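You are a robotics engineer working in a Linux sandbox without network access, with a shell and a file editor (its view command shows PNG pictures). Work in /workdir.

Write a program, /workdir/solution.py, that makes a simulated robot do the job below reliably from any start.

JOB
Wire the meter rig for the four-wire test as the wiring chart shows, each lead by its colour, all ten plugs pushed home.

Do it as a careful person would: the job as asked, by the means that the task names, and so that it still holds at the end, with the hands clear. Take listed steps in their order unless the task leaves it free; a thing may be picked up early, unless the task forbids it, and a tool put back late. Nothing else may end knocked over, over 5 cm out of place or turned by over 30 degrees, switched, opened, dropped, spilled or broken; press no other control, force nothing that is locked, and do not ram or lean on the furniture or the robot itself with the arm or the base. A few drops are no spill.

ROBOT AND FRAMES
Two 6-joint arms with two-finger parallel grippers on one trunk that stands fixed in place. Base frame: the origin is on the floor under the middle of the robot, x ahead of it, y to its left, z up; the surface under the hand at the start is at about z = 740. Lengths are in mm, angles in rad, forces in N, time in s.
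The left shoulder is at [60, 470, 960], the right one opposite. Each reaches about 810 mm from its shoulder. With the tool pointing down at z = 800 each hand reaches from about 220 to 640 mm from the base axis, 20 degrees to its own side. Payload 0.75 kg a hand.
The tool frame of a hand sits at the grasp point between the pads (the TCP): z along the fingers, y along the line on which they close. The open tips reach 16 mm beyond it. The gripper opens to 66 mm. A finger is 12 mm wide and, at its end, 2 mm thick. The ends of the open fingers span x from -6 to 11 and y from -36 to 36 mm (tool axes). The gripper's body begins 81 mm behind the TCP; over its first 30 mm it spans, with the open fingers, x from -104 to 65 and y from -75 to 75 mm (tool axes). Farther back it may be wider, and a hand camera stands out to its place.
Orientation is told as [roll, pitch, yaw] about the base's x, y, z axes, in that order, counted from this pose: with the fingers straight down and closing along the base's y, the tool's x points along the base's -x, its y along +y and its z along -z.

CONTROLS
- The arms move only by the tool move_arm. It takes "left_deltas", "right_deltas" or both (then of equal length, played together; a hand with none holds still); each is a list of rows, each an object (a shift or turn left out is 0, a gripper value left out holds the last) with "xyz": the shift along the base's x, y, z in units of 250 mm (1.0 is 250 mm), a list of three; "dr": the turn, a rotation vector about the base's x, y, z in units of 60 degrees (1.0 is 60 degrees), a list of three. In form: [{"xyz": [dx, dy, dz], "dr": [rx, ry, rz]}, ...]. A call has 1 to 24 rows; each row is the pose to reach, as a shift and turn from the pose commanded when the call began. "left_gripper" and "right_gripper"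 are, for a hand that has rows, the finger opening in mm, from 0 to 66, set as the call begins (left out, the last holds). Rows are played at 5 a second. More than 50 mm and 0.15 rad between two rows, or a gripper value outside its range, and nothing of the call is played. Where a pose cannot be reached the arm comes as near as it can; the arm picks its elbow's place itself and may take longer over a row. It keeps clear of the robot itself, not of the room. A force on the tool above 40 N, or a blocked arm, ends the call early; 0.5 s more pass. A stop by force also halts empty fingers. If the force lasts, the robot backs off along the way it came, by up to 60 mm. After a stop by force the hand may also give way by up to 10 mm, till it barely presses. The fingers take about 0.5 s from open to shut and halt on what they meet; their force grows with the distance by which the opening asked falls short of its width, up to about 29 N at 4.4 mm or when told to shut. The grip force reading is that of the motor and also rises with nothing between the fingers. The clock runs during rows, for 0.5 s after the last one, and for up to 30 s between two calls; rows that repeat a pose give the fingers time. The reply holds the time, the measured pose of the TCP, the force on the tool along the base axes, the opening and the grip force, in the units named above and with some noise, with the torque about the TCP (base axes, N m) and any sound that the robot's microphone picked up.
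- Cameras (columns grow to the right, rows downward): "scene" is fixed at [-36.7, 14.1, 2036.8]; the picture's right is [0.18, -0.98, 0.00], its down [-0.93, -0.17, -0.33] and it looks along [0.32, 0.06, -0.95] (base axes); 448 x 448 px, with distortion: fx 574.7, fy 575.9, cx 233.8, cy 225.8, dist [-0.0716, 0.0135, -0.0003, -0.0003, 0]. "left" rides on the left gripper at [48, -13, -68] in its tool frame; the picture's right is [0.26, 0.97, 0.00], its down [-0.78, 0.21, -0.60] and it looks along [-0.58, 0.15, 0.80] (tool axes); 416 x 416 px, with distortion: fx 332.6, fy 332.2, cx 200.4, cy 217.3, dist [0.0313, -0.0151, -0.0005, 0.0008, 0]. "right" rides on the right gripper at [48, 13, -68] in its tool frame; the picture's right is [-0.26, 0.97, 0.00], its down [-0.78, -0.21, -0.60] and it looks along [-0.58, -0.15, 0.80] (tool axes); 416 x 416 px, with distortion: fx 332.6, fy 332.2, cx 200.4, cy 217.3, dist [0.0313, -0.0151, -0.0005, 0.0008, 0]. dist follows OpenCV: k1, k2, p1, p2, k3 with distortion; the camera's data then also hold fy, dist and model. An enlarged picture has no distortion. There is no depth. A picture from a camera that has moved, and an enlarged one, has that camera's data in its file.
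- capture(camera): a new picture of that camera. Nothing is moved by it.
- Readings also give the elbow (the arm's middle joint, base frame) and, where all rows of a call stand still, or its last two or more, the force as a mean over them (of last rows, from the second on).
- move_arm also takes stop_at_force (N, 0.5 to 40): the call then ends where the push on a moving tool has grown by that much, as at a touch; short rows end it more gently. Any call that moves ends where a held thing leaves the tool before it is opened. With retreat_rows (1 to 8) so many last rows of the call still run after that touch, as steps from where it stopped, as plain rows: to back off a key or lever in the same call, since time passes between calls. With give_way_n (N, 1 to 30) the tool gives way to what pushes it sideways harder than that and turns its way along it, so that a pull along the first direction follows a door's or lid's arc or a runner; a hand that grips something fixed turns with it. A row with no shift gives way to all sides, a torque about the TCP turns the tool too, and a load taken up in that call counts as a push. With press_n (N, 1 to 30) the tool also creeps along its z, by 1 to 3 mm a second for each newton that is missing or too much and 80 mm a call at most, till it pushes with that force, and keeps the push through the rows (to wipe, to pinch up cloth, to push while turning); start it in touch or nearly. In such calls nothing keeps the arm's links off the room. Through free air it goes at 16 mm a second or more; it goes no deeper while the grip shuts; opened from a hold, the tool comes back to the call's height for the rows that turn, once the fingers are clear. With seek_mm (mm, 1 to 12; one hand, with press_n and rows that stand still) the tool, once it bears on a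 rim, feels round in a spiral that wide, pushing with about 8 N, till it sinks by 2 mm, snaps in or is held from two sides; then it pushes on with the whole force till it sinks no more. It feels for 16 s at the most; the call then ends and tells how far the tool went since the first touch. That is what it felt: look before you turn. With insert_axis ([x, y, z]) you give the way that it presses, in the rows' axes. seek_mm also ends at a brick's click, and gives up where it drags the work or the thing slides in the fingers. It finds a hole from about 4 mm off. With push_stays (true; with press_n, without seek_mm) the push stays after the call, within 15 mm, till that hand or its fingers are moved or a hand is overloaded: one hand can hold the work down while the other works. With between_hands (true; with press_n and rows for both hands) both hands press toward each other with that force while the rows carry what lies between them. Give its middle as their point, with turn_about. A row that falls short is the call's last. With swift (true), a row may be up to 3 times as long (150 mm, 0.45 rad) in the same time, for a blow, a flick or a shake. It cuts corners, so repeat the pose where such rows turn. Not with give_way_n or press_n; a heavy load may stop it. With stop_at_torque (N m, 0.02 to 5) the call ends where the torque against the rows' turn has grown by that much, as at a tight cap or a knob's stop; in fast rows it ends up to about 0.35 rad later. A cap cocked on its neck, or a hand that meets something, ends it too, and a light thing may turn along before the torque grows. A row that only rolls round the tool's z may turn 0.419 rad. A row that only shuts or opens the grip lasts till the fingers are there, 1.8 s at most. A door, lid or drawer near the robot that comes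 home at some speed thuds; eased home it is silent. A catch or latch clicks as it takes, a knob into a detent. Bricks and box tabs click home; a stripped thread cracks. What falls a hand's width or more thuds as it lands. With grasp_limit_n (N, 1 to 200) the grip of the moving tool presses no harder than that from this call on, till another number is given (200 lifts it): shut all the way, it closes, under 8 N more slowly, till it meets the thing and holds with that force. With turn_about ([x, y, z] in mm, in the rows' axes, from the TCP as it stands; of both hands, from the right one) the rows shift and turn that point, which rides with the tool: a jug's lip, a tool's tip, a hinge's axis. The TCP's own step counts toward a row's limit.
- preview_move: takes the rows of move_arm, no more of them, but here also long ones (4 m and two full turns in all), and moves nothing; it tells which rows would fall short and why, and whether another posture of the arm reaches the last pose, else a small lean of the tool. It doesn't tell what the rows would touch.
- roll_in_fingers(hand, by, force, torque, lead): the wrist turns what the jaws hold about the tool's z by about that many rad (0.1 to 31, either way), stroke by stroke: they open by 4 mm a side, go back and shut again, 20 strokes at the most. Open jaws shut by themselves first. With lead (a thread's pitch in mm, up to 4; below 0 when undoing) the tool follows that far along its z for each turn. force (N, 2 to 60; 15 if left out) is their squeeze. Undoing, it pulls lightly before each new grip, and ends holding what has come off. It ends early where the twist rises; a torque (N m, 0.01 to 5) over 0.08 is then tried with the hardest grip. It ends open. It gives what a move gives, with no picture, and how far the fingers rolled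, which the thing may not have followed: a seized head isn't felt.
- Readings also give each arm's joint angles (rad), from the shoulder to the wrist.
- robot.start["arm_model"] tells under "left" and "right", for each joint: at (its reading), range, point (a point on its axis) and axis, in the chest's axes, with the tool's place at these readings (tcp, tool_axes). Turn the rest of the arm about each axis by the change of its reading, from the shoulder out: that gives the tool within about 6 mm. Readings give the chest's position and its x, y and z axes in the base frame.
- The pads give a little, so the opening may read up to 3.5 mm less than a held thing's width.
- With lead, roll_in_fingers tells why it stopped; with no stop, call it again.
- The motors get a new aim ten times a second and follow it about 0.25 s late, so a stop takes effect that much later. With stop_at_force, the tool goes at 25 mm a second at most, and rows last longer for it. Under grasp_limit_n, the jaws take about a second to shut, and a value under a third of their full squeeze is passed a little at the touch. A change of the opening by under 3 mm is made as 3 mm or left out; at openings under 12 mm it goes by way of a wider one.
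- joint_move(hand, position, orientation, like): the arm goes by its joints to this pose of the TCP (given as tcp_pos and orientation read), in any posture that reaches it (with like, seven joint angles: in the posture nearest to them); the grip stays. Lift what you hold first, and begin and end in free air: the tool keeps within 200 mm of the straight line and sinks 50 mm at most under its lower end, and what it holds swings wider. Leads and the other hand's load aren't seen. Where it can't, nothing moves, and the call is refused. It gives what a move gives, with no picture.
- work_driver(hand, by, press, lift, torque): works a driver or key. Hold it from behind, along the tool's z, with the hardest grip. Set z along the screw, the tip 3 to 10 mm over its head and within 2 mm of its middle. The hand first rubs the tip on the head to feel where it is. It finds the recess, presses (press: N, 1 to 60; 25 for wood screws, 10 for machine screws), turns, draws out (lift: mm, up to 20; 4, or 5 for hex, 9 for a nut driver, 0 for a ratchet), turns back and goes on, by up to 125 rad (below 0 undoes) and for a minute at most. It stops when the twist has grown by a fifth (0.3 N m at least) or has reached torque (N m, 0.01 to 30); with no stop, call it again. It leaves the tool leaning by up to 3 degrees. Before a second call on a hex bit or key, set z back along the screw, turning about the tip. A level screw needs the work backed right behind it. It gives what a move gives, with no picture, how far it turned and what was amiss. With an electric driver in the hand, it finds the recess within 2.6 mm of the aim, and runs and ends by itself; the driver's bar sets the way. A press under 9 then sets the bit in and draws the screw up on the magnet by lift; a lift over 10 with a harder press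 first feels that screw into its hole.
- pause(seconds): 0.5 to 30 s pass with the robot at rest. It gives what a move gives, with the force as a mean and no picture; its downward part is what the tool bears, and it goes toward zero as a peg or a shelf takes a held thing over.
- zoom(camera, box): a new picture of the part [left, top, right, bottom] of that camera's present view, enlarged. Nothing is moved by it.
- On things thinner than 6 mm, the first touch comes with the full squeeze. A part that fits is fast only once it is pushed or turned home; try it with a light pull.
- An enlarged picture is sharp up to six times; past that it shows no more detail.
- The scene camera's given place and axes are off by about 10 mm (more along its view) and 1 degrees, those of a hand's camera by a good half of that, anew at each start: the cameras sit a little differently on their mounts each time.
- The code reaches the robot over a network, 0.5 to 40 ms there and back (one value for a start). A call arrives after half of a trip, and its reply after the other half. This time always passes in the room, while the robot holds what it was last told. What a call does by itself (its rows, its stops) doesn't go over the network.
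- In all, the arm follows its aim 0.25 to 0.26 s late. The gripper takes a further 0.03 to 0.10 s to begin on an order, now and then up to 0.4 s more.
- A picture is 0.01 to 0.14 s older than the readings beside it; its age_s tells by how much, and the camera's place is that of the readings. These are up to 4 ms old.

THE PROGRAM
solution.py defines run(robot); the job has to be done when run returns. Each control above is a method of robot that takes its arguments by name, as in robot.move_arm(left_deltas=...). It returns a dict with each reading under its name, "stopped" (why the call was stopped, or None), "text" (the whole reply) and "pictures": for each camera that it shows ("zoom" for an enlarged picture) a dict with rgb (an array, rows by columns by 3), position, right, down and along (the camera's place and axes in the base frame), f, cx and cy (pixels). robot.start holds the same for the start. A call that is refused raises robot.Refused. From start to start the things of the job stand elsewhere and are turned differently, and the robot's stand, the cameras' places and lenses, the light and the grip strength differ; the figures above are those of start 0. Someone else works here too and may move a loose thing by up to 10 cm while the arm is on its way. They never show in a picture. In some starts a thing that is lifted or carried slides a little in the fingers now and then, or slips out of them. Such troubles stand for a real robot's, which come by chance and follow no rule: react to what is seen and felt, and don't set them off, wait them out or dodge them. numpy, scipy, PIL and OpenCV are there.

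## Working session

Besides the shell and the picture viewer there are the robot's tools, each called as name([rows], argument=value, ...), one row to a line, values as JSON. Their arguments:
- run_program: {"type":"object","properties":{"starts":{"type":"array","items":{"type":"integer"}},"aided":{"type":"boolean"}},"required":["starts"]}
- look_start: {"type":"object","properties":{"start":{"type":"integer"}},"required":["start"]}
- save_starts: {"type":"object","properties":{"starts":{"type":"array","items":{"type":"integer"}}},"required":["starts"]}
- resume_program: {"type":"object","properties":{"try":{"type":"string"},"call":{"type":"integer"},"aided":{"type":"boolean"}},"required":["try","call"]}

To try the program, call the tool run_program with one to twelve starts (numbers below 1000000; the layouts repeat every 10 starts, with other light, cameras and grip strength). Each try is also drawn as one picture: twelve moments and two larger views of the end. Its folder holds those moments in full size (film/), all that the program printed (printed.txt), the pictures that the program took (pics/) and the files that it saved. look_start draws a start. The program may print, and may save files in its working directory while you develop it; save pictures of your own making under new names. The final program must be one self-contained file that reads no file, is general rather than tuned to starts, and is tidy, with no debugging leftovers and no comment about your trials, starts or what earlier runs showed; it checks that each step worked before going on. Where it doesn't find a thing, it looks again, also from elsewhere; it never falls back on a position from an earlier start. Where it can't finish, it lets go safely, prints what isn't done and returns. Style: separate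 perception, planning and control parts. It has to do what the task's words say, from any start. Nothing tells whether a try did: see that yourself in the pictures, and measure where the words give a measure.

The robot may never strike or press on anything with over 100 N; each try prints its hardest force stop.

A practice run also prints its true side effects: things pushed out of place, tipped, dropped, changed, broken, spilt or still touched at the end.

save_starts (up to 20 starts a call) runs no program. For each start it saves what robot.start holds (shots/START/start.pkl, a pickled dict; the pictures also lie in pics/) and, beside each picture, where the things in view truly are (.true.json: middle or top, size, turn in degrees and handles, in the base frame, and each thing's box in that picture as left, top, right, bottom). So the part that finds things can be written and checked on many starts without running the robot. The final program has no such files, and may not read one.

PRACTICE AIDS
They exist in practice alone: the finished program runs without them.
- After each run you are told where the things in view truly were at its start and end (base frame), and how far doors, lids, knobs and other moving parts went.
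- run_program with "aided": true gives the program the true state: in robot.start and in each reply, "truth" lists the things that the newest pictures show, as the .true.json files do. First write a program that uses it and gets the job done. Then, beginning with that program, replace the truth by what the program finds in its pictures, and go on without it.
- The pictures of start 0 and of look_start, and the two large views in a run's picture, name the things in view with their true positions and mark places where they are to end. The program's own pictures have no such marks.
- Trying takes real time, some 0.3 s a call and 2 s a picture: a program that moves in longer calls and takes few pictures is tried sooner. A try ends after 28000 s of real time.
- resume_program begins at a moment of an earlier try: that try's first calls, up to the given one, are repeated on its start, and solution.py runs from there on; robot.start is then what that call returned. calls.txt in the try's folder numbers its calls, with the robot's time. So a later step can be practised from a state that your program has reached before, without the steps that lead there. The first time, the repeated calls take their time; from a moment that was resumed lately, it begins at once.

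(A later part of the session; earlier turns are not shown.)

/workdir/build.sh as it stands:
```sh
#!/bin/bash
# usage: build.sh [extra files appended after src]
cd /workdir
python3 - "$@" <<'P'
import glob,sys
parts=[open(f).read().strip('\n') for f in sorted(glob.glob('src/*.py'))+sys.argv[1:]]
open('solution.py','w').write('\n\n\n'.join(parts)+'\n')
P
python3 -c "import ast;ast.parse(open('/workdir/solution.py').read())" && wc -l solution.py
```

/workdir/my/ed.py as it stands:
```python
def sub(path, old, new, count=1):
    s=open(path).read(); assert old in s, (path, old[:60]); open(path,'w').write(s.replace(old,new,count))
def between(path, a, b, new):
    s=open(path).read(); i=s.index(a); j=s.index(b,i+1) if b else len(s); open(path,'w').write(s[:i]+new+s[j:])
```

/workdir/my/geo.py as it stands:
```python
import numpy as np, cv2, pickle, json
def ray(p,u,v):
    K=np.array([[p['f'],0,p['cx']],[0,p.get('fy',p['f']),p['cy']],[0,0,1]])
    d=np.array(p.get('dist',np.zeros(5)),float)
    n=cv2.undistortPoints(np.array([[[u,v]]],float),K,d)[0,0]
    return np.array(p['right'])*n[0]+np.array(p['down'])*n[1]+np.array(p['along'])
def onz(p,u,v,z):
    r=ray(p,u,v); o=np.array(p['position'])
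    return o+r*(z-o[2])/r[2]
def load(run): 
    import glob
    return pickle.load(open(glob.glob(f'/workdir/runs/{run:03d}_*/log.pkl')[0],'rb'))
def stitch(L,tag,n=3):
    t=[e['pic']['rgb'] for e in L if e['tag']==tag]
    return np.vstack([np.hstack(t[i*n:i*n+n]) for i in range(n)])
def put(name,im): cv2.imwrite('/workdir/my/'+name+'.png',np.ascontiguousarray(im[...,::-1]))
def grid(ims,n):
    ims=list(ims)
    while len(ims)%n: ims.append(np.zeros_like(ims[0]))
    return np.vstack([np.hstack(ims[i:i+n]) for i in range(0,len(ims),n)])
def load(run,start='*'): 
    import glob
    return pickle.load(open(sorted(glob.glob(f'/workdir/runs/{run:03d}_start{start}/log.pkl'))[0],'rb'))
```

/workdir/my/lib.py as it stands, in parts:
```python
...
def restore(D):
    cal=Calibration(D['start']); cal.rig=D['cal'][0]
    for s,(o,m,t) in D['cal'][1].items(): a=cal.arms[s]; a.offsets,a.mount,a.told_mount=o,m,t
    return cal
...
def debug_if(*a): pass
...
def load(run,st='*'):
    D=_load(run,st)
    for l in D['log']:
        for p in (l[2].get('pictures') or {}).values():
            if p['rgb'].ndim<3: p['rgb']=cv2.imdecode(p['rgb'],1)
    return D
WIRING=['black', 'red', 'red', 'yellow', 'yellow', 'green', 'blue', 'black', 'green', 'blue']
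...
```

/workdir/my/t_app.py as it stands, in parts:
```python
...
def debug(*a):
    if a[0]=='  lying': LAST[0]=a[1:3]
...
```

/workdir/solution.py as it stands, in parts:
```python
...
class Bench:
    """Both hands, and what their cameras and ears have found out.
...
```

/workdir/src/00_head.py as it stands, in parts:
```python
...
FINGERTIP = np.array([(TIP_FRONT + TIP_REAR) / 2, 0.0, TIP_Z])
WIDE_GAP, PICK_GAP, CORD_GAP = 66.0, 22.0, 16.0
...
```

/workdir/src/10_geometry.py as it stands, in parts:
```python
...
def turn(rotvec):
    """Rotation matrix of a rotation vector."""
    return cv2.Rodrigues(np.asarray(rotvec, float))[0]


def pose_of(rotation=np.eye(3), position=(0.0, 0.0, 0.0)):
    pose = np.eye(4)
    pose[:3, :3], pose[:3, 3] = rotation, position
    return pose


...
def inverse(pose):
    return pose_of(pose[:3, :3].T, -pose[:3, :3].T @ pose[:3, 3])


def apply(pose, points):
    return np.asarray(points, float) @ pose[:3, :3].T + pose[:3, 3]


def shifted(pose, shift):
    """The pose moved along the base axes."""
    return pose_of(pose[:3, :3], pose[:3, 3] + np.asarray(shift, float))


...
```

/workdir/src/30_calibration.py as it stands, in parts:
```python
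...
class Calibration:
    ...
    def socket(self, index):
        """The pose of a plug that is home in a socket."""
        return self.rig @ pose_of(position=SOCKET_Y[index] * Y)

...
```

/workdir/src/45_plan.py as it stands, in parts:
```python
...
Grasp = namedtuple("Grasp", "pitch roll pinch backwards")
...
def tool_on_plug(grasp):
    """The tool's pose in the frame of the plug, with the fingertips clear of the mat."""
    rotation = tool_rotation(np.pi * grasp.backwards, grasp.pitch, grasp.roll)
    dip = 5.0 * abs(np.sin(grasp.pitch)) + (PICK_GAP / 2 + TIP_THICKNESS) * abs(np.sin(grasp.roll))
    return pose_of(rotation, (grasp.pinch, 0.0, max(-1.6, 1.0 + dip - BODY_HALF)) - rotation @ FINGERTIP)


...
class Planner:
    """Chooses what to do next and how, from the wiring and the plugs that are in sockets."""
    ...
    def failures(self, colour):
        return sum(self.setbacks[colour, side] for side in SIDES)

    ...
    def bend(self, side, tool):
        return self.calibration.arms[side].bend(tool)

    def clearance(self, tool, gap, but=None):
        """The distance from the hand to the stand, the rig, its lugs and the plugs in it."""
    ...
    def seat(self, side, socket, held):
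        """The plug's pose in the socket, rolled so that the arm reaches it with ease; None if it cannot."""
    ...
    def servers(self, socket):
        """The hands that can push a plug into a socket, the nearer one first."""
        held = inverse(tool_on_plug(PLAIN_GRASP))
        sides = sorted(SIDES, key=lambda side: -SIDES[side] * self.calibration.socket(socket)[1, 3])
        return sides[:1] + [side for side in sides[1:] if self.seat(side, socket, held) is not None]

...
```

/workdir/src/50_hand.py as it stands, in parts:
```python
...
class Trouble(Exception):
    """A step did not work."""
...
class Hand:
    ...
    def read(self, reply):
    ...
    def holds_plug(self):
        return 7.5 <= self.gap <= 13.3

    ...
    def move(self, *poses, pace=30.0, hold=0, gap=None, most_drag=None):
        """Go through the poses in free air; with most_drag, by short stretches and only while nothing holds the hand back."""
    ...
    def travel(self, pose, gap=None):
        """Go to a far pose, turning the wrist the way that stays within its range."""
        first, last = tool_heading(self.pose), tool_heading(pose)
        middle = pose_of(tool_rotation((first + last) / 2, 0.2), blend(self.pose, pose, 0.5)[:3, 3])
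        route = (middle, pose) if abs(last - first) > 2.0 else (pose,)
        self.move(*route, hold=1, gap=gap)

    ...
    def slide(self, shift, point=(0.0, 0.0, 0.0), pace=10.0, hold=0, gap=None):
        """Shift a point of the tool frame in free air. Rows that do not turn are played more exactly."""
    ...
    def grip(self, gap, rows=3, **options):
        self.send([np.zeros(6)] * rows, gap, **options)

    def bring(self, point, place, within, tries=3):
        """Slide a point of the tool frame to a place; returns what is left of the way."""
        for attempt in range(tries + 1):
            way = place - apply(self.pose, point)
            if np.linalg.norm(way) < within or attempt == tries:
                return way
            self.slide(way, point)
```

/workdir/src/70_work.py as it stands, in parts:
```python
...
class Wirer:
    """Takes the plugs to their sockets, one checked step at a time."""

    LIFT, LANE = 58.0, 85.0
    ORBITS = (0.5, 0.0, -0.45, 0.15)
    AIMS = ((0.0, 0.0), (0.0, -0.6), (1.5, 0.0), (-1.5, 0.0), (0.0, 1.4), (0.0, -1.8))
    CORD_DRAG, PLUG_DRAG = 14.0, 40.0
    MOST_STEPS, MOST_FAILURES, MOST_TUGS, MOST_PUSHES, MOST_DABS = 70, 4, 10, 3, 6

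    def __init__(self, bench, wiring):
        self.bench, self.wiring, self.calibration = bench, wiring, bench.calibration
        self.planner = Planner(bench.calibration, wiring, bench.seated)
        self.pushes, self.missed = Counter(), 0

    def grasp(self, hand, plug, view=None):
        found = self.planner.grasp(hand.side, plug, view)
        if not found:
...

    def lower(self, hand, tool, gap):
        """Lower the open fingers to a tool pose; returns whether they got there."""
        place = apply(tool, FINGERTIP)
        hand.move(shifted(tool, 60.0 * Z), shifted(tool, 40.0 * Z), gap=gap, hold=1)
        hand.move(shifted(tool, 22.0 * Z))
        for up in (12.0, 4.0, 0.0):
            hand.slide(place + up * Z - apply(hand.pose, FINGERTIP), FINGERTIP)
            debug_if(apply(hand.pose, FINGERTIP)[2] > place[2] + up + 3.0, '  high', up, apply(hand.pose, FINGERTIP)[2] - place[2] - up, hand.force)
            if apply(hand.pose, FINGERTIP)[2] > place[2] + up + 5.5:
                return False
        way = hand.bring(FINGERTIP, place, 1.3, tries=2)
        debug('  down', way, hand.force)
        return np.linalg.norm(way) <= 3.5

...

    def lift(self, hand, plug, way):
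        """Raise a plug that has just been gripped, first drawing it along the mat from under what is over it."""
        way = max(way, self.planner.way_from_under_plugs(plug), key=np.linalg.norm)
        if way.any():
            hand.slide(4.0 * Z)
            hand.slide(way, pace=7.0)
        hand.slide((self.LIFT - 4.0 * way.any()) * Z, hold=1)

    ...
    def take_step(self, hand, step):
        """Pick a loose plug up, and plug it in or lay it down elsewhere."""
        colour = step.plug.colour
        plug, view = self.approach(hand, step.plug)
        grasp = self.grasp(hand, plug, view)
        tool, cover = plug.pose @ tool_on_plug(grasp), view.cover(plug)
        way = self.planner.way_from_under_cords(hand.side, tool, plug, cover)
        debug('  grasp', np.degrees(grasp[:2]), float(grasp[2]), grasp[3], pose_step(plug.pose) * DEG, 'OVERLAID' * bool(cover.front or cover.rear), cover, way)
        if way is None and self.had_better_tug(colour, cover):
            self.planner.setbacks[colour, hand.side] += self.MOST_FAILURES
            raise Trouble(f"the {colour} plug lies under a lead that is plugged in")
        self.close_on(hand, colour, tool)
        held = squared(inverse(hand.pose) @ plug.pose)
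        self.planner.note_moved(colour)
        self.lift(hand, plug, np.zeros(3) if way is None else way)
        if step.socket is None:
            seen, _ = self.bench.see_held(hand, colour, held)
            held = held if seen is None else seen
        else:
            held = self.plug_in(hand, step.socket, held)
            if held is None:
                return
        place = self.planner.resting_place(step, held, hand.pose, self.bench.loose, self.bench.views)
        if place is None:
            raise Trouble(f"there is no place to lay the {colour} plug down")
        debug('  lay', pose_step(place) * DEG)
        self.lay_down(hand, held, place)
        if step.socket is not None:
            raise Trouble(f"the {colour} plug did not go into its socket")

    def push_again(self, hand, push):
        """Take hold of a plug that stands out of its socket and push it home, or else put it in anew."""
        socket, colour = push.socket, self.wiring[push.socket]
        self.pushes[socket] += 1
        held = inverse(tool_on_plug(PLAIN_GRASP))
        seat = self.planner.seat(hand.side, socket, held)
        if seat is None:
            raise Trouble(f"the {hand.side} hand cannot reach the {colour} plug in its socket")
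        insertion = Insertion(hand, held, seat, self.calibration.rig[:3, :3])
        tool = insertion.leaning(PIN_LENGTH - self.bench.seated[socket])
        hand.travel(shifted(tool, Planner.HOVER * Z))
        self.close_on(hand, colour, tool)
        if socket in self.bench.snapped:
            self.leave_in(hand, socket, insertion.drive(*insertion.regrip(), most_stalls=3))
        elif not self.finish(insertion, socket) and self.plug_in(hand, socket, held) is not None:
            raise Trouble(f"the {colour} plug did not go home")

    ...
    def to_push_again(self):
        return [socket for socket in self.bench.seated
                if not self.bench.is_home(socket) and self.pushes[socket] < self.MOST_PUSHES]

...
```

```bash
cd /workdir; cat > /tmp/e.py <<'E'
exec(open('my/ed.py').read())
p='src/70_work.py'
between(p,'    def lower(self, hand, tool, gap):','    def lift(self, hand, plug, way):','''    def lower(self, hand, tool, gap, up=Z):
        """Lower the open fingers to a tool pose from that direction; returns whether they got there."""
        place = apply(tool, FINGERTIP)
        hand.move(shifted(tool, 60.0 * up), shifted(tool, 40.0 * up), gap=gap, hold=1)
        hand.move(shifted(tool, 22.0 * up))
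        for height in (12.0, 4.0, 0.0):
            hand.slide(place + height * up - apply(hand.pose, FINGERTIP), FINGERTIP)
            debug_if((apply(hand.pose, FINGERTIP) - place) @ up > height + 3.0, '  high', height, apply(hand.pose, FINGERTIP) - place - height * up, hand.force)
            if (apply(hand.pose, FINGERTIP) - place) @ up > height + 5.5:
                return False
        way = hand.bring(FINGERTIP, place, 1.3, tries=2)
        debug('  down', way, hand.force)
        return np.linalg.norm(way) <= 3.5

    def close_on(self, hand, colour, tool, gap, up=Z):
        """Take hold of a plug with fingers that come from that direction, so far open."""
        if not self.lower(hand, tool, gap, up):
            raise Trouble(f"the fingers do not get down to the {colour} plug")
        hand.grip(0.0, rows=4)
        debug('  gap', hand.gap)
        if not hand.holds_plug:
            raise Trouble(f"the fingers shut to {hand.gap:.1f} mm instead of on the {colour} plug")

''')
sub(p,'''        self.close_on(hand, colour, tool)
        held = squared''','''        self.close_on(hand, colour, tool, self.PICK_GAPS[self.planner.failures(colour) % 2])
        if hand.gap > self.SQUARE_GRIP:
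            raise Trouble(f"the {colour} plug does not sit squarely in the fingers")
        held = squared''')
sub(p,'''        self.pushes[socket] += 1
        held = inverse''','''        gap = self.PUSH_GAPS[self.pushes[socket]]
        self.pushes[socket] += 1
        held = inverse''')
sub(p,'''        hand.travel(shifted(tool, Planner.HOVER * Z))
        self.close_on(hand, colour, tool)
''','''        hand.travel(shifted(tool, Planner.HOVER * seat[:3, 2]))
        self.close_on(hand, colour, tool, gap, seat[:3, 2])
''')
sub(p,'''    MOST_STEPS, MOST_FAILURES, MOST_TUGS, MOST_PUSHES, MOST_DABS = 70, 4, 10, 3, 6
''','''    PICK_GAPS, PUSH_GAPS, SQUARE_GRIP = (PICK_GAP, 17.0), (28.0, 22.0, 32.0, 18.0, 26.0), 13.3
    MOST_STEPS, MOST_FAILURES, MOST_TUGS, MOST_DABS = 70, 4, 10, 6
''')
sub(p,'self.pushes[socket] < self.MOST_PUSHES]','self.pushes[socket] < len(self.PUSH_GAPS)]')
sub('src/50_hand.py','return 7.5 <= self.gap <= 13.3','return 7.5 <= self.gap <= 14.8')
E
python3 /tmp/e.py; cat my/ed.py; cat exp/res.py exp/par.py; grep -n "def lift" -B3 src/70_work.py; grep -n "STEP\|TROUBLE\|pushed" runs/040_start45/dbg.txt | head -40
```

```text
def sub(path, old, new, count=1):
    s=open(path).read(); assert old in s, (path, old[:60]); open(path,'w').write(s.replace(old,new,count))
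def between(path, a, b, new):
    s=open(path).read(); i=s.index(a); j=s.index(b,i+1) if b else len(s); open(path,'w').write(s[:i]+new+s[j:])
def run(robot):
    """resume: CASES = (run, call, sockets that are home, steps)"""
    now = robot.start
    def clock(run, call): return float([l for l in open(f'/workdir/runs/{run}/calls.txt') if l.split()[0] == str(call)][0].split()[1])
    RUN, call, HOME, steps = min(CASES, key=lambda c: abs(clock(*c[:2]) - now['clock']))
    D = pickle.load(open(f'/workdir/runs/{RUN}/log.pkl', 'rb'))
    robot = Spy(robot); robot.start = D['start']; b = Bench(robot); cal = b.calibration
    cal.rig = D['cal'][0]
    for s, (o, m, t) in D['cal'][1].items(): a = cal.arms[s]; a.offsets, a.mount, a.told_mount = o, m, t
    wiring = ['black', 'red', 'red', 'yellow', 'yellow', 'green', 'blue', 'black', 'green', 'blue']
    last = [o for name, kw, o, tag in D['log'][:call] if name == 'move_arm'][-1]
    for h in b.hands.values(): h.read(now if 'left_tcp_pos' in now else last); h.relax()
    for i, (name, kw, o, tag) in enumerate(D['log'][:14]):
        if name == 'zoom' and kw['box'] == [0, 0, 416, 416]:
            s = kw['camera']; p = dict(o['pictures']['zoom']); p['rgb'] = cv2.imdecode(p['rgb'], 1)
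            b.clean[s] = HandPicture(p, cal.arms[s], np.array(D['log'][i - 1][2][s + '_joint angles'])[Kinematics.MOVING], 66.0)
    for k in HOME: b.seated[k] = 0.0; b.snapped.add(k)
    try:
        for h in b.hands.values(): b.park(h)
        w = Wirer(b, wiring); w.MOST_STEPS = steps; w.wire()
        print(RUN, 'open', [k for k in range(10) if not b.is_home(k)], 'pushes', dict(w.pushes), 'setbacks', dict(w.planner.setbacks), 'cpu', round(time.process_time()))
    finally:
        robot.save(cal=(cal.rig, {s: (a.offsets, a.mount, a.told_mount) for s, a in cal.arms.items()}))
CASES = [('033_start42', 1179, [1,2,3,4,5,6,8,9], 9)]
183-        if not hand.holds_plug:
184-            raise Trouble(f"the fingers shut to {hand.gap:.1f} mm instead of on the {colour} plug")
185-
186:    def lift(self, hand, plug, way):
28:[130] STEP take_step green [387. 327.] (None, 'left', 'left', {'red': np.float64(84.0), 'blue': 0.0})
37:[162] STEP take_step green [378. 264.] (None, 'left', 'left', {'red': np.float64(42.0), 'blue': 0.0})
46:[194] STEP take_step black [420. 202.] (None, 'left', 'left', {'red': np.float64(0.0), 'blue': 0.0, 'green': 0.0})
55:[227] STEP take_step black [395. 148.] (None, 'left', 'left', {'red': 0.0, 'blue': 0.0, 'green': 0.0})
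64:[259] STEP take_step red [410. -39.] (1, 'left', 'left', {})
93:[308]   pushed N 10.4 [-18.8   3.8   3.2] 19.4 snap bend 1.77 sways 0 None
96:[322] STEP take_step red [373. -67.] (2, 'left', 'left', {})
125:[370]   pushed N 10.0 [-18.7   6.9   2.9] 20.1 snap bend 1.59 sways 0 None
128:[384] STEP take_step green [392. 320.] (None, 'left', 'right', {})
140:[457] STEP take_step black [405. 119.] (None, 'left', 'left', {'green': np.float64(84.0), 'blue': 0.0})
149:[494] STEP take_step green [426. -43.] (8, 'right', 'right', {})
182:[543]   pushed N 17.1 [-27.4 -12.5   5.8] 30.7 snap bend 1.38 sways 3 None
185:[557] STEP take_step green [320. 237.] (5, 'left', 'left', {})
239:[624]   pushed N 19.6 [-0.8  0.8  1.5] 1.9  bend 1.21 sways 14 STOP
265:[655]   pushed N 22.0 [-31.3  12.7  -6.4] 34.4  bend 1.22 sways 14 None
289:[684]   pushed N 15.0 [-25.7   9.3   2.1] 27.4  bend 1.19 sways 14 None
291:[691] STEP push_again green 5 left
294:[696] TROUBLE the fingers do not get down to the green plug 
295:[704] STEP push_again green 5 left
298:[709] TROUBLE the fingers do not get down to the green plug 
299:[717] STEP push_again green 5 left
301:[722] TROUBLE the fingers do not get down to the green plug 
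304:[738] STEP take_step blue [466.  85.] (None, 'left', 'right', {})
313:[773] STEP take_step blue [414. -53.] (9, 'right', 'right', {})
344:[820]   pushed N 14.5 [-23.8 -11.5  -3.4] 26.7 snap bend 1.4 sways 1 None
347:[834] STEP take_step blue [322.  25.] (6, 'right', 'right', {})
354:[862] TROUBLE the blue plug did not go into its socket 
357:[876] STEP take_step blue [ 414. -106.] (6, 'right', 'right', {})
364:[906] TROUBLE the blue plug did not go into its socket 
367:[920] STEP take_step blue [406. -92.] (6, 'left', 'right', {})
418:[996]   pushed N 11.2 [-19.1  10.3   2.1] 21.8 snap bend 1.28 sways 0 None
421:[1010] STEP take_step black [425. 175.] (None, 'left', 'right', {})
433:[1080] STEP take_step black [406. -77.] (7, 'right', 'right', {})
464:[1129]   pushed N 15.6 [-25.4  -6.7   1.5] 26.3 snap bend 1.38 sways 0 None
467:[1143] STEP take_step black [393. 234.] (0, 'left', 'left', {})
495:[1191]   pushed N 9.4 [-18.6   3.4   1.6] 19.0 snap bend 1.75 sways 0 None
498:[1205] STEP take_step yellow [ 542. -211.] (None, 'right', 'left', {})
507:[1246] STEP take_step yellow [371.  52.] (3, 'left', 'left', {})
540:[1297]   pushed N 20.4 [-30.3  12.8   1. ] 32.9 snap bend 1.41 sways 0 None
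543:[1311] STEP take_step yellow [ 441. -178.] (None, 'right', 'left', {})
```

```bash
cd /workdir; cat > exp/par.py <<'E'
CASES = [('040_start45', 556, [1,2,8], 4), ('040_start62', 1352, [0,1,2,3,4,5,6,7,8,9], 4)]
E
./build.sh exp/spy.py exp/par.py exp/res.py; python3 -c "import solution"; sed -n '554,557p' runs/040_start45/calls.txt | cut -c1-120; sed -n '1350,1353p' runs/040_start62/calls.txt | cut -c1-120
```

```text
2372 solution.py
554 567.7 s zoom
555 567.7 s zoom
556 567.7 s zoom
557 567.8 s zoom
1350 1419.5 s move_arm
1351 1420.8 s move_arm
1352 1425.0 s move_arm
1353 1425.1 s zoom
```

resume_program(try="040_start62", call=1352, aided=true)

```text
start 62: the program ran to its end; ended at 1468 s after 32 calls; force stops 3, the hardest at 40 N; side effects: none; picture: runs/041_start62/film.png
truly, at the start (base frame, mm): black patch lead middle [312.0, 97.0, 743.0]; black plug middle [408.0, 177.0, 746.0], turned -62.0 degrees; black plug middle [436.0, 120.0, 746.0], turned -71.0 degrees; red patch lead middle [280.0, -133.0, 742.0]; red plug middle [377.0, -53.0, 746.0], turned -66.0 degrees; red plug middle [404.0, -112.0, 746.0], turned -66.0 degrees; yellow patch lead middle [362.0, -91.0, 747.0]; yellow plug middle [486.0, -104.0, 746.0], turned -113.0 degrees; yellow plug middle [461.0, -163.0, 746.0], turned -113.0 degrees; green patch lead middle [337.0, 279.0, 742.0]; green plug middle [451.0, 331.0, 746.0], turned -80.0 degrees; green plug middle [462.0, 268.0, 746.0], turned -80.0 degrees; blue patch lead middle [296.0, 20.0, 743.0]; blue plug middle [414.0, 56.0, 746.0], turned -87.0 degrees; blue plug middle [420.0, -7.0, 746.0], turned -90.0 degrees
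truly, at the end (base frame, mm): black patch lead middle [451.0, 95.0, 771.0]; black plug middle [502.0, -59.0, 774.0], turned -90.0 degrees; black plug middle [502.0, 265.0, 774.0], turned 91.0 degrees; red patch lead middle [436.0, 115.0, 764.0]; red plug middle [502.0, 225.0, 774.0], turned -90.0 degrees; red plug middle [502.0, 163.0, 774.0], turned -90.0 degrees; yellow patch lead middle [394.0, 76.0, 750.0]; yellow plug middle [502.0, 123.0, 774.0], turned -90.0 degrees; yellow plug middle [502.0, 61.0, 774.0], turned -91.0 degrees; green patch lead middle [389.0, -40.0, 754.0]; green plug middle [501.0, 21.0, 774.0], turned -91.0 degrees; green plug middle [502.0, -121.0, 774.0], turned -90.0 degrees; blue patch lead middle [445.0, -38.0, 764.0]; blue plug middle [502.0, -161.0, 774.0], turned -90.0 degrees; blue plug middle [502.0, -19.0, 774.0], turned -90.0 degrees
040_start62 open [] pushes {} setbacks {} cpu 2
```

resume_program(try="040_start45", call=556, aided=true)

```text
start 45: the program ran to its end; ended at 788 s after 150 calls; force stops 0; side effects: none; picture: runs/042_start45/film.png
truly, at the start (base frame, mm): black patch lead middle [302.0, 220.0, 742.0]; black plug middle [425.0, 197.0, 746.0], turned -116.0 degrees; black plug middle [397.0, 139.0, 746.0], turned -116.0 degrees; red patch lead middle [291.0, -22.0, 744.0]; red plug middle [412.0, -47.0, 746.0], turned -115.0 degrees; red plug middle [386.0, -106.0, 746.0], turned -117.0 degrees; yellow patch lead middle [415.0, -205.0, 742.0]; yellow plug middle [540.0, -218.0, 746.0], turned -111.0 degrees; yellow plug middle [517.0, -278.0, 746.0], turned -111.0 degrees; green patch lead middle [269.0, 313.0, 742.0]; green plug middle [394.0, 324.0, 746.0],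 turned -100.0 degrees; green plug middle [383.0, 261.0, 746.0], turned -100.0 degrees; blue patch lead middle [335.0, 49.0, 744.0]; blue plug middle [463.0, 65.0, 746.0], turned -97.0 degrees; blue plug middle [449.0, 4.0, 746.0], turned -100.0 degrees; wiring chart middle [739.0, 43.0, 873.0], turned -90.0 degrees
truly, at the end (base frame, mm): black patch lead middle [307.0, 182.0, 745.0]; black plug middle [408.0, 272.0, 746.0], turned -54.0 degrees; black plug middle [387.0, 236.0, 749.0], turned -34.0 degrees; red patch lead middle [386.0, 199.0, 760.0]; red plug middle [502.0, 225.0, 774.0], turned -90.0 degrees; red plug middle [502.0, 163.0, 774.0], turned -90.0 degrees; yellow patch lead middle [415.0, -205.0, 742.0]; yellow plug middle [540.0, -218.0, 746.0], turned -111.0 degrees; yellow plug middle [517.0, -278.0, 746.0], turned -111.0 degrees; green patch lead middle [377.0, 31.0, 754.0]; green plug middle [322.0, 239.0, 747.0], turned 2.0 degrees; green plug middle [502.0, -121.0, 774.0], turned -90.0 degrees; blue patch lead middle [365.0, 162.0, 749.0]; blue plug middle [482.0, 67.0, 747.0], turned 50.0 degrees; blue plug middle [329.0, 99.0, 747.0], turned -15.0 degrees; steel bridge middle [355.0, -485.0, 745.0], turned -86.0 degrees
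Letting go, for the green plug does not sit squarely in the fingers.
Letting go, for the green plug does not sit squarely in the fingers.
Letting go, for the green plug does not sit squarely in the fingers.
Letting go, for the green plug does not sit squarely in the fingers.
040_start45 open [0, 3, 4, 5, 6, 7, 9] pushes {} setbacks {('green', 'left'): 4} cpu 32
```

```bash
cd /workdir; cat runs/042_start45/dbg.txt | cut -c1-220 | head -40; cat my/show.py
```

```text
[12] loose blu(480,78,-40;0.99) yel(518,-272,-20;0.98) blu(331,109,-104;0.98) bla(403,273,36;0.91) gre(320,237,94;0.90) yel(541,-212,-20;0.86) bla(384,233,60;0.78)
[12] cross {'gre>blu': 10}
[12] STEP take_step green [320. 237.] (5, 'left', 'left', {})
[17]   lying 444 0.82 0.74 [-0.14  0.46  0.65 36.25  0.32  0.09]
[17]   grasp [15.  0.] -19.0 False [319.16 254.76 750.06  -0.22   0.2   94.19] OVERLAID Cover(front=set(), rear={'red', 'blue'}) [-3.5  47.87 -0.  ]
[22]   down [-0.23 -0.28  0.03] [0.  0.5 4.4]
[23]   gap 13.5
[23] TROUBLE the green plug does not sit squarely in the fingers 
[40] loose blu(480,78,-40;0.99) yel(518,-271,-20;0.98) blu(330,110,-104;0.97) bla(403,273,36;0.92) gre(320,239,94;0.90) bla(384,233,60;0.87) yel(541,-211,-20;0.86) bla(550,299,178;0.62)
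[40] cross {}
[40] STEP take_step green [320. 239.] (5, 'left', 'left', {})
[45]   lying 328 0.61 0.81 [-0.74  0.62  1.42  7.03  3.14 -1.68]
[45]   grasp [15.  0.] -22.0 False [318.93 254.35 750.82  -2.61   2.5   92.5 ] OVERLAID Cover(front=set(), rear={'red', 'blue'}) [-2.11 47.95 -0.  ]
[51]   down [ 0.19 -0.45  0.58] [ 2.8 -1.9  3.6]
[52]   gap 13.5
[52] TROUBLE the green plug does not sit squarely in the fingers 
[69] loose blu(479,78,-40;0.99) yel(518,-272,-20;0.98) blu(331,109,-104;0.97) gre(319,238,94;0.93) bla(403,272,36;0.91) yel(540,-211,-20;0.86) bla(381,231,60;0.65)
[72] fouled left False
[77] fouled right False
[99] loose blu(329,105,-104;1.00) blu(479,78,-40;0.99) yel(515,-273,-20;0.99) yel(538,-213,-20;0.96) gre(320,238,94;0.93) bla(403,272,36;0.91) bla(381,231,60;0.65)
[99] cross {'blu>red': 15, 'bla>red': 19}
[99] STEP take_step green [320. 238.] (5, 'left', 'left', {})
[104]   lying 333 0.61 0.76 [ -1.33   0.43   1.96 -24.33   2.33   0.46]
[104]   grasp [15.  0.] -16.0 False [318.85 252.82 751.36  -1.94   1.81  93.95] OVERLAID Cover(front=set(), rear={'red', 'blue'}) [-3.32 47.89 -0.  ]
[111]   down [0.21 0.71 0.  ] [ 4.9 -5.4 -6.2]
[112]   gap 13.5
[112] TROUBLE the green plug does not sit squarely in the fingers 
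[129] loose blu(480,78,-40;0.99) blu(329,109,-104;0.98) yel(517,-271,-20;0.97) yel(541,-211,-20;0.95) gre(319,238,94;0.93) bla(403,273,36;0.90) bla(383,233,60;0.80)
[129] cross {'gre>blu': 9}
[129] STEP take_step green [319. 238.] (5, 'left', 'left', {})
[134]   lying 307 0.56 0.83 [ -3.31  -0.21   2.6  -20.48   2.93   0.61]
[134]   grasp [15.  0.] -22.0 False [318.98 252.17 751.99  -2.44   2.27  94.07] OVERLAID Cover(front=set(), rear={'red', 'blue'}) [-3.42 47.88 -0.  ]
[140]   down [-0.7  -0.85  0.57] [-5.4  7.2  3.2]
[141]   gap 13.5
[141] TROUBLE the green plug does not sit squarely in the fingers 
# usage: show.py run start idx...   (indices of zoom calls, 0-based; a-b = all zooms in range)
exec(open('my/lib.py').read())
D=load(int(sys.argv[1]),int(sys.argv[2])); cal=restore(D); want=set()
for a in sys.argv[3:]:
    lo,_,hi=a.partition('-'); want|=set(range(int(lo),int(hi or lo)+1))
ims=[]
for i,tag,s,box,p,tr in pictures(D,cal):
    if i in want:
        im=np.ascontiguousarray(np.clip(255*(p.rgb/255.)**0.8,0,255).astype(np.uint8)[::-1,::-1]); im=cv2.resize(im,(312,312),interpolation=cv2.INTER_AREA)
        cv2.putText(im,f'{i} {s[0]}',(4,14),0,0.5,(255,255,0),1); ims.append(im)
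put('show',grid(ims[:15],min(5,len(ims))))
```

```bash
cd /workdir; python3 my/show.py 42 45 12-17 40-45 99-104; python3 - <<'E'
exec(open('my/lib.py').read())
D=load(42,45)
for i in (16,22,44,51,110,140):
    print(i,[(np.round(t['centre']),t['tilt'],t['yaw'],t.get('size')) for t in D['log'][i][2].get('truth') or [] if t['name']=='green plug' and t['centre'][1]>100])
E
```

```text
16 [(array([322., 240., 747.]), 90, 4.0, [12.0, 12.0, 57.0])]
22 [(array([322., 240., 747.]), 90, 4.0, [12.0, 12.0, 57.0])]
44 [(array([321., 239., 747.]), 90, 3.0, [12.0, 12.0, 57.0])]
51 [(array([321., 240., 747.]), 90, 3.0, [12.0, 12.0, 57.0])]
110 [(array([321., 239., 747.]), 90, 3.0, [12.0, 12.0, 57.0])]
140 [(array([323., 239., 747.]), 90, 3.0, [12.0, 12.0, 57.0])]
```

View /workdir/my/show.png

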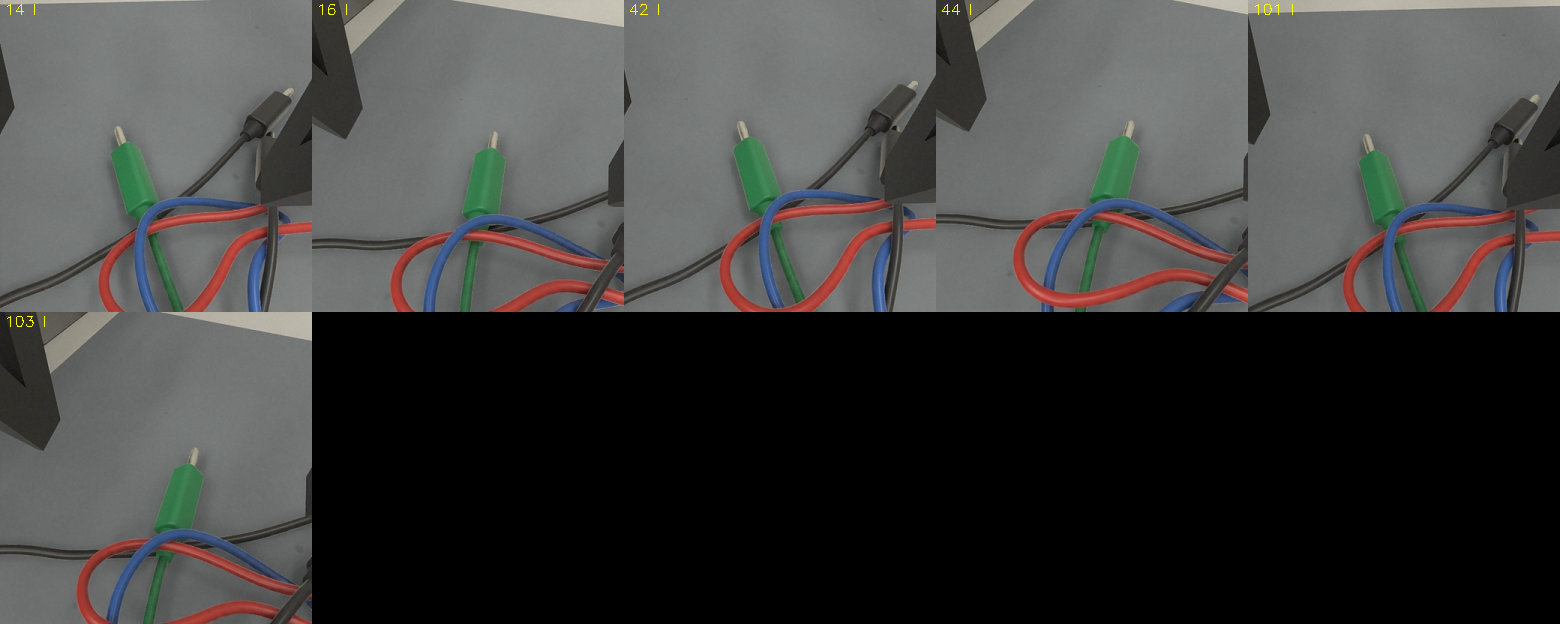

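```bash
cd /workdir; cat > /tmp/e.py <<'E'
exec(open('my/ed.py').read())
p='src/70_work.py'
sub(p,'''        if hand.gap > self.SQUARE_GRIP:
            raise Trouble(f"the {colour} plug does not sit squarely in the fingers")
''','')
sub(p,'PICK_GAPS, PUSH_GAPS, SQUARE_GRIP = (PICK_GAP, 17.0), (28.0, 22.0, 32.0, 18.0, 26.0), 13.3','PICK_GAPS, PUSH_GAPS = (PICK_GAP, 17.0), (28.0, 22.0, 32.0, 18.0, 26.0)')
sub('src/50_hand.py','return 7.5 <= self.gap <= 14.8','return 7.5 <= self.gap <= 14.0')
E
python3 /tmp/e.py; cat > exp/par.py <<'E'
CASES = [('040_start45', 556, [1,2,8], 4), ('040_start62', 1352, [0,1,2,3,4,5,6,7,8,9], 4)]
Bench.HOME_WITHIN = 0.5
E
./build.sh exp/spy.py exp/par.py exp/res.py; python3 -c "import solution"; grep -n "SQUARE_GRIP" solution.py; grep -n "7.5 <= self.gap" solution.py
```

```text
2371 solution.py
1506:        return 7.5 <= self.gap <= 14.0
```

resume_program(try="040_start62", call=1352, aided=true)

```text
start 62: the program ran to its end; ended at 1610 s after 150 calls; force stops 0; side effects: none; picture: runs/043_start62/film.png
truly, at the start (base frame, mm): black patch lead middle [312.0, 97.0, 743.0]; black plug middle [408.0, 177.0, 746.0], turned -62.0 degrees; black plug middle [436.0, 120.0, 746.0], turned -71.0 degrees; red patch lead middle [280.0, -133.0, 742.0]; red plug middle [377.0, -53.0, 746.0], turned -66.0 degrees; red plug middle [404.0, -112.0, 746.0], turned -66.0 degrees; yellow patch lead middle [362.0, -91.0, 747.0]; yellow plug middle [486.0, -104.0, 746.0], turned -113.0 degrees; yellow plug middle [461.0, -163.0, 746.0], turned -113.0 degrees; green patch lead middle [337.0, 279.0, 742.0]; green plug middle [451.0, 331.0, 746.0], turned -80.0 degrees; green plug middle [462.0, 268.0, 746.0],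 turned -80.0 degrees; blue patch lead middle [296.0, 20.0, 743.0]; blue plug middle [414.0, 56.0, 746.0], turned -87.0 degrees; blue plug middle [420.0, -7.0, 746.0], turned -90.0 degrees
truly, at the end (base frame, mm): black patch lead middle [451.0, 95.0, 771.0]; black plug middle [502.0, -59.0, 774.0], turned -90.0 degrees; black plug middle [502.0, 265.0, 774.0], turned 91.0 degrees; red patch lead middle [436.0, 115.0, 764.0]; red plug middle [502.0, 225.0, 774.0], turned -90.0 degrees; red plug middle [502.0, 163.0, 774.0], turned -90.0 degrees; yellow patch lead middle [394.0, 76.0, 751.0]; yellow plug middle [502.0, 123.0, 774.0], turned -90.0 degrees; yellow plug middle [502.0, 61.0, 774.0], turned -91.0 degrees; green patch lead middle [389.0, -40.0, 754.0]; green plug middle [502.0, 21.0, 774.0], turned -91.0 degrees; green plug middle [502.0, -121.0, 774.0], turned -90.0 degrees; blue patch lead middle [445.0, -38.0, 764.0]; blue plug middle [502.0, -161.0, 774.0], turned -90.0 degrees; blue plug middle [502.0, -19.0, 774.0], turned -90.0 degrees
040_start62 open [] pushes {5: 1, 4: 1} setbacks {} cpu 5
```

resume_program(try="040_start45", call=556, aided=true)

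```text
start 45: the program ran to its end; ended at 786 s after 210 calls; force stops 0; side effects: none; picture: runs/044_start45/film.png
truly, at the start (base frame, mm): black patch lead middle [302.0, 220.0, 742.0]; black plug middle [425.0, 197.0, 746.0], turned -116.0 degrees; black plug middle [397.0, 139.0, 746.0], turned -116.0 degrees; red patch lead middle [291.0, -22.0, 744.0]; red plug middle [412.0, -47.0, 746.0], turned -115.0 degrees; red plug middle [386.0, -106.0, 746.0], turned -117.0 degrees; yellow patch lead middle [415.0, -205.0, 742.0]; yellow plug middle [540.0, -218.0, 746.0], turned -111.0 degrees; yellow plug middle [517.0, -278.0, 746.0], turned -111.0 degrees; green patch lead middle [269.0, 313.0, 742.0]; green plug middle [394.0, 324.0, 746.0], turned -100.0 degrees; green plug middle [383.0, 261.0, 746.0], turned -100.0 degrees; blue patch lead middle [335.0, 49.0, 744.0]; blue plug middle [463.0, 65.0, 746.0], turned -97.0 degrees; blue plug middle [449.0, 4.0, 746.0], turned -100.0 degrees; wiring chart middle [739.0, 43.0, 873.0], turned -90.0 degrees
truly, at the end (base frame, mm): black patch lead middle [384.0, 104.0, 746.0]; black plug middle [402.0, 254.0, 747.0], turned -14.0 degrees; black plug middle [430.0, 170.0, 751.0], turned 8.0 degrees; red patch lead middle [438.0, 121.0, 763.0]; red plug middle [502.0, 224.0, 774.0], turned -89.0 degrees; red plug middle [502.0, 163.0, 774.0], turned -89.0 degrees; yellow patch lead middle [415.0, -205.0, 742.0]; yellow plug middle [540.0, -218.0, 746.0], turned -111.0 degrees; yellow plug middle [517.0, -278.0, 746.0], turned -111.0 degrees; green patch lead middle [392.0, -32.0, 753.0]; green plug middle [502.0, 21.0, 774.0], turned -92.0 degrees; green plug middle [502.0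, -121.0, 774.0], turned -90.0 degrees; blue patch lead middle [432.0, -53.0, 767.0]; blue plug middle [502.0, -161.0, 774.0], turned 90.0 degrees; blue plug middle [420.0, -121.0, 751.0], turned 65.0 degrees; steel bridge middle [355.0, -485.0, 745.0], turned -86.0 degrees
Letting go, for the blue plug did not go into its socket.
040_start45 open [0, 3, 4, 6, 7] pushes {} setbacks {('blue', 'right'): 1} cpu 33
```

```bash
cd /workdir; grep -v "push \|enter " runs/043_start62/dbg.txt | cut -c1-200 | grep -v seated; echo; grep -v "push \|enter " runs/044_start45/dbg.txt | cut -c1-220
```

```text
[34] STEP push_again green 5 left
[42]   down [ 0.52  0.86 -0.02] [ 8.1 -7.5 -4.7]
[43]   gap 11.0
[62]   pushed N 14.2 [-25.8  12.9   4.6] 29.2  bend 1.33 sways 4 None
[97] STEP push_again yellow 4 left
[103]   down [-0.32 -0.58  0.27] [-10.6   9.4   4.1]
[104]   gap 11.4
[119]   pushed N 24.4 [-18.7   3.7   8.2] 20.8  bend 1.43 sways 4 None

[12] loose blu(480,78,-40;0.99) yel(518,-272,-20;0.98) blu(331,108,-104;0.98) bla(403,272,36;0.90) gre(320,238,94;0.90) yel(541,-212,-20;0.83) bla(383,232,60;0.79)
[12] cross {'gre>blu': 11}
[12] STEP take_step green [320. 238.] (5, 'left', 'left', {})
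[17]   lying 326 0.6 0.75 [-0.49  0.95  1.54  5.69  2.51 -0.79]
[17]   grasp [15.  0.] -19.0 False [318.82 253.7  750.94  -2.07   1.95  93.33] OVERLAID Cover(front=set(), rear={'blue', 'red'}) [-2.79 47.92 -0.  ]
[22]   down [-1.01  0.7  -0.25] [-4.8  4.6  4.7]
[23]   gap 13.5
[27]   held (156, 0.92, array([  0.48,   0.21,  -0.85, -43.64,  -2.18,  -0.29])) 13.5
[29]    drag 16.0 [335. 238. 819.] [-5.5  5.7  2.9]
[30]    drag 16.0 [346. 208. 818.] [-5.9  6.1  1.8]
[31]    drag 17.0 [358. 180. 816.] [-5.9  6.1  3. ]
[32]    drag 17.0 [370. 150. 817.] [-6.   6.2  3.1]
[33]    drag 17.0 [380. 121. 817.] [-7.2  7.3  3.4]
[34]    drag 16.0 [390.  90. 816.] [-6.9  7.   3.3]
[35]    drag 17.0 [400.  62. 816.] [-7.1  7.3  3.9]
[36]    drag 18.0 [419.  48. 816.] [-8.1  7.9  3.1]
[37]    drag 18.0 [445.  48. 815.] [-9.1  8.4  3.3]
[38]    drag 17.0 [445.  47. 791.] [ 1.7 -1.7  4.3]
[39]    drag 17.0 [445.  47. 786.] [ 0.1 -1.   4.4]
[40]   held (155, 0.91, array([ -0.09,   0.26,   0.02, -43.37,  -0.37,   0.72])) 13.5
[67]   pushed N 19.6 [-29.8   9.9   5.2] 31.8 snap bend 1.28 sways 1 None
[81] loose blu(336,131,-100;0.97) yel(517,-271,-20;0.97) blu(470,86,-46;0.96) yel(541,-211,-20;0.84) bla(405,248,52;0.74) bla(404,272,32;0.72)
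[81] cross {'blu>bla': 21}
[81] STEP take_step blue [470.  86.] (None, 'left', 'right', {})
[85]   lying 496 0.9 0.91 [-1.37  0.2   0.76  0.36  0.03  0.52]
[85]   grasp [15.  0.] -19.0 False [481.19  68.81 751.65   0.01   0.03 -45.48]  Cover(front=set(), rear=set()) [0. 0. 0.]
[90]   down [ 0.35 -0.72  0.94] [-10.    9.8   3. ]
[91]   gap 10.8
[93]   held (140, 0.89, array([ 0.85,  0.13,  0.04,  0.72, -0.64,  0.27])) 10.8
[93]   lay [445.   -49.19 753.85 -20.     0.     0.  ]
[117] loose blu(430,-51,-30;1.00) blu(305,103,-134;0.99) yel(517,-271,-20;0.98) bla(403,272,36;0.97) bla(403,210,70;0.90) yel(541,-212,-20;0.83)
[117] cross {}
[117] STEP take_step blue [430. -51.] (9, 'right', 'right', {})
[121]   lying 425 0.78 0.9 [-1.41  0.63  1.76  7.03  0.75 -0.57]
[121]   grasp [15.  0.] -16.0 False [441.38 -61.59 752.35   0.21   0.76 -30.53]  Cover(front=set(), rear=set()) [0. 0. 0.]
[126]   down [ 0.19 -1.16 -0.51] [1.6 2.7 3.6]
[127]   gap 11.1
[129]   held (149, 0.86, array([ 0.36,  0.04, -1.63,  2.16, -0.26, -0.3 ])) 11.1
[137]   held (145, 0.83, array([ 0.24, -0.02, -0.12,  2.05, -0.57, -0.32])) 11.1
[162]   pushed N 15.9 [-25.3  -8.3   2.8] 26.8 snap bend 1.41 sways 0 None
[176] loose yel(518,-271,-20;0.98) blu(321,34,-166;0.98) bla(400,262,66;0.97) yel(541,-211,-20;0.91) bla(415,159,96;0.88)
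[176] cross {'red>blu': 11, 'blu>gre': 20, 'bla>red': 14}
[176] STEP take_step blue [321.  34.] (6, 'right', 'right', {})
[180]   lying 506 0.91 0.96 [  0.62  -0.38   1.53 -25.03   0.15  -0.15]
[180]   grasp [15.  0.] -19.0 True [ 303.21   26.73  751.07    0.17    0.01 -170.19]  Cover(front=set(), rear=set()) [0. 0. 0.]
[185]   down [ 0.16 -0.13 -0.77] [0.4 2.1 3.3]
[186]   gap 12.9
[188]   held (180, 0.93, array([ 0.25, -0.13,  0.04, 60.04,  0.27, -0.43])) 12.9
[188]   lay [ 445.   -149.19  752.33    8.72   -6.11  -69.82]
[204] TROUBLE the blue plug did not go into its socket 
```

```bash
cd /workdir; sed -n 345,372p runs/040_start45/dbg.txt | cut -c1-220; grep -h -B6 "did not go into" runs/040_start{62,40,41,44,46}/dbg.txt runs/033_start4*/dbg.txt | grep -v "drag\|push \|enter " | cut -c1-200
```

```text
[834] loose yel(518,-271,-20;0.99) blu(322,25,-166;0.97) bla(399,261,70;0.94) yel(541,-211,-20;0.84) bla(415,169,96;0.82)
[834] cross {'red>blu': 9, 'bla>red': 23}
[834] STEP take_step blue [322.  25.] (6, 'right', 'right', {})
[838]   lying 513 0.92 0.86 [  0.1   -0.09   1.76 -28.05  -0.24   1.93]
[838]   grasp [15.  0.] -19.0 True [ 307.59   23.49  751.35    0.34    0.04 -168.1 ]  Cover(front=set(), rear=set()) [0. 0. 0.]
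[843]   down [-0.21 -0.44  0.87] [ -7.1 -13.4   5. ]
[844]   gap 12.9
[846]   held (182, 0.94, array([ 0.38,  0.01, -0.16, 62.29, -0.03,  0.28])) 12.9
[846]   lay [ 445.   -149.19  752.33    8.72   -6.11  -69.82]
[862] TROUBLE the blue plug did not go into its socket 
[876] loose yel(517,-271,-20;0.98) blu(414,-106,-100;0.97) bla(396,250,76;0.96) yel(541,-211,-20;0.89) blu(428,1,96;0.84) bla(430,170,94;0.84)
[876] cross {}
[876] STEP take_step blue [ 414. -106.] (6, 'right', 'right', {})
[881]   lying 371 0.77 0.78 [-3.41 -0.94 -0.89 10.51 19.54 -7.4 ]
[881]   grasp [15.  0.] -22.0 False [ 407.84 -124.68  749.51   17.82   14.48 -100.63]  Cover(front=set(), rear=set()) [0. 0. 0.]
[886]   down [ 0.18 -0.8   0.39] [ 0.8 -0.2  3.3]
[887]   gap 11.1
[889]   held (162, 0.95, array([  2.  ,   0.58,   2.05,  11.52, -13.65,   1.35])) 11.1
[889]   lay [421.   -89.19 750.51   0.     0.     0.  ]
[906] TROUBLE the blue plug did not go into its socket 
[920] loose blu(406,-92,-42;0.98) bla(398,249,76;0.97) yel(518,-272,-20;0.97) bla(426,171,100;0.93) yel(541,-211,-20;0.90) blu(416,3,84;0.77) bla(424,75,-108;0.68)
[920] cross {'bla>blu': 17}
[920] STEP take_step blue [406. -92.] (6, 'left', 'right', {})
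[924]   lying 348 0.67 0.85 [ -1.88   0.71   1.99 -12.73  -0.12   2.09]
[924]   grasp [30.  0.] -16.0 False [ 415.54 -105.74  752.37    0.04    0.11  -43.92]  Cover(front=set(), rear=set()) [0. 0. 0.]
[930]   down [ 0.37 -0.64  0.66] [-8.  13.7  3.4]
[931]   gap 13.2
[933]   held (125, 0.95, array([  1.11,   0.21,   0.27, -40.57,  -1.4 ,  -0.14])) 13.2
[639]   lying 522 0.96 0.88 [-1.04  0.4   1.18  4.31  0.41 -0.99]
[639]   grasp [15.  0.] -16.0 False [394.72  -0.04 748.62   0.11   0.44 -26.98]  Cover(front=set(), rear=set()) [0. 0. 0.]
[644]   down [0.27 0.15 0.81] [ 0.  -0.5  4.3]
[645]   gap 11.0
[647]   held (162, 0.96, array([-0.58,  0.19, -0.97, -0.42, -0.96,  0.27])) 11.0
[647]   lay [433.     7.4  747.55   0.     0.     0.  ]
[658] TROUBLE the blue plug did not go into its socket 
--
[1264]   pushed N 18.8 [ 4.9 -3.7 -0.5] 6.2  bend 1.28 sways 7 STOP
[1267]   lay [397.    77.4  747.48   0.     0.     0.  ]
[1279] TROUBLE the green plug did not go into its socket 
--
[994]   rim
[999]   held (130, 0.9, array([-0.65,  0.32,  3.71,  0.37, -9.12,  0.22])) 10.8
[999]   lay [385.    64.59 750.13  20.     0.     0.  ]
[1010] TROUBLE the yellow plug did not go into its socket 
--
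[694]   lying 418 0.78 0.94 [-0.99 -0.16  1.59 -0.5   0.61  1.78]
[694]   grasp [15.  0.] -16.0 False [396.06   4.07 747.99   0.17   0.6  -32.22]  Cover(front=set(), rear=set()) [0. 0. 0.]
[700]   down [ 0.28 -0.36  0.23] [-8.9 13.4  3.1]
[701]   gap 10.9
[703]   held (118, 0.98, array([ 0.03, -0.02,  0.  , -2.45, -1.36, -0.52])) 10.9
[703]   lay [433.   -61.46 749.79 -20.     0.     0.  ]
[715] TROUBLE the blue plug did not go into its socket 
--
[902]   rim
[909]   held (167, 0.85, array([  0.14,   0.35,   2.69,   3.39, -14.28,   1.29])) 10.9
[909]   lay [397.   191.63 746.22   0.     0.     0.  ]
[923] TROUBLE the green plug did not go into its socket 
```

```bash
cd /workdir; grep -l "^\[658\] TROUBLE" runs/040_*/dbg.txt; grep -l "^\[715\] TROUBLE" runs/0[34]*/dbg.txt; cat > /tmp/a.py <<'E'
exec(open('my/lib.py').read())
for run,st in ((40,62),(33,42),(40,45)):
    D=load(run,st); cal=restore(D); P=Planner(cal,WIRING,{5:0,7:0,9:0})
    for pinch in (-19,-16,-13):
      for pitch in (15,):
        held=inverse(tool_on_plug(Grasp(np.radians(pitch),0,pinch,False)))
        out=[]
        for roll in (0,10,20,28):
            seat=cal.socket(6)@pose_of(turn(np.radians(roll)*X)); tool=seat@inverse(held)
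            out.append((round(P.bend('right',tool),2),round(P.clearance(tool,12,but=6),1)))
        print(st,pinch,pitch,[(float(a),float(b)) for a,b in out],P.servers(6))
E
python3 /tmp/a.py
```

```text
runs/040_start62/dbg.txt
runs/033_start42/dbg.txt
62 -19 15 [(0.66, 12.4), (0.96, 12.0), (1.16, 9.0), (1.28, 5.0)] ['right', 'left']
62 -16 15 [(0.64, 9.4), (0.94, 9.0), (1.14, 8.6), (1.27, 5.0)] ['right', 'left']
62 -13 15 [(0.61, 6.4), (0.92, 6.0), (1.13, 5.7), (1.25, 5.0)] ['right', 'left']
42 -19 15 [(0.65, 12.4), (0.95, 12.0), (1.15, 9.0), (1.27, 5.0)] ['right', 'left']
42 -16 15 [(0.62, 9.4), (0.93, 9.0), (1.14, 8.6), (1.26, 5.0)] ['right', 'left']
42 -13 15 [(0.59, 6.4), (0.91, 6.0), (1.12, 5.7), (1.25, 5.0)] ['right', 'left']
45 -19 15 [(0.59, 12.4), (0.91, 12.0), (1.12, 9.0), (1.25, 5.0)] ['right', 'left']
45 -16 15 [(0.56, 9.4), (0.9, 9.0), (1.11, 8.6), (1.24, 5.0)] ['right', 'left']
45 -13 15 [(0.52, 6.4), (0.88, 6.0), (1.09, 5.7), (1.22, 5.0)] ['right', 'left']
```

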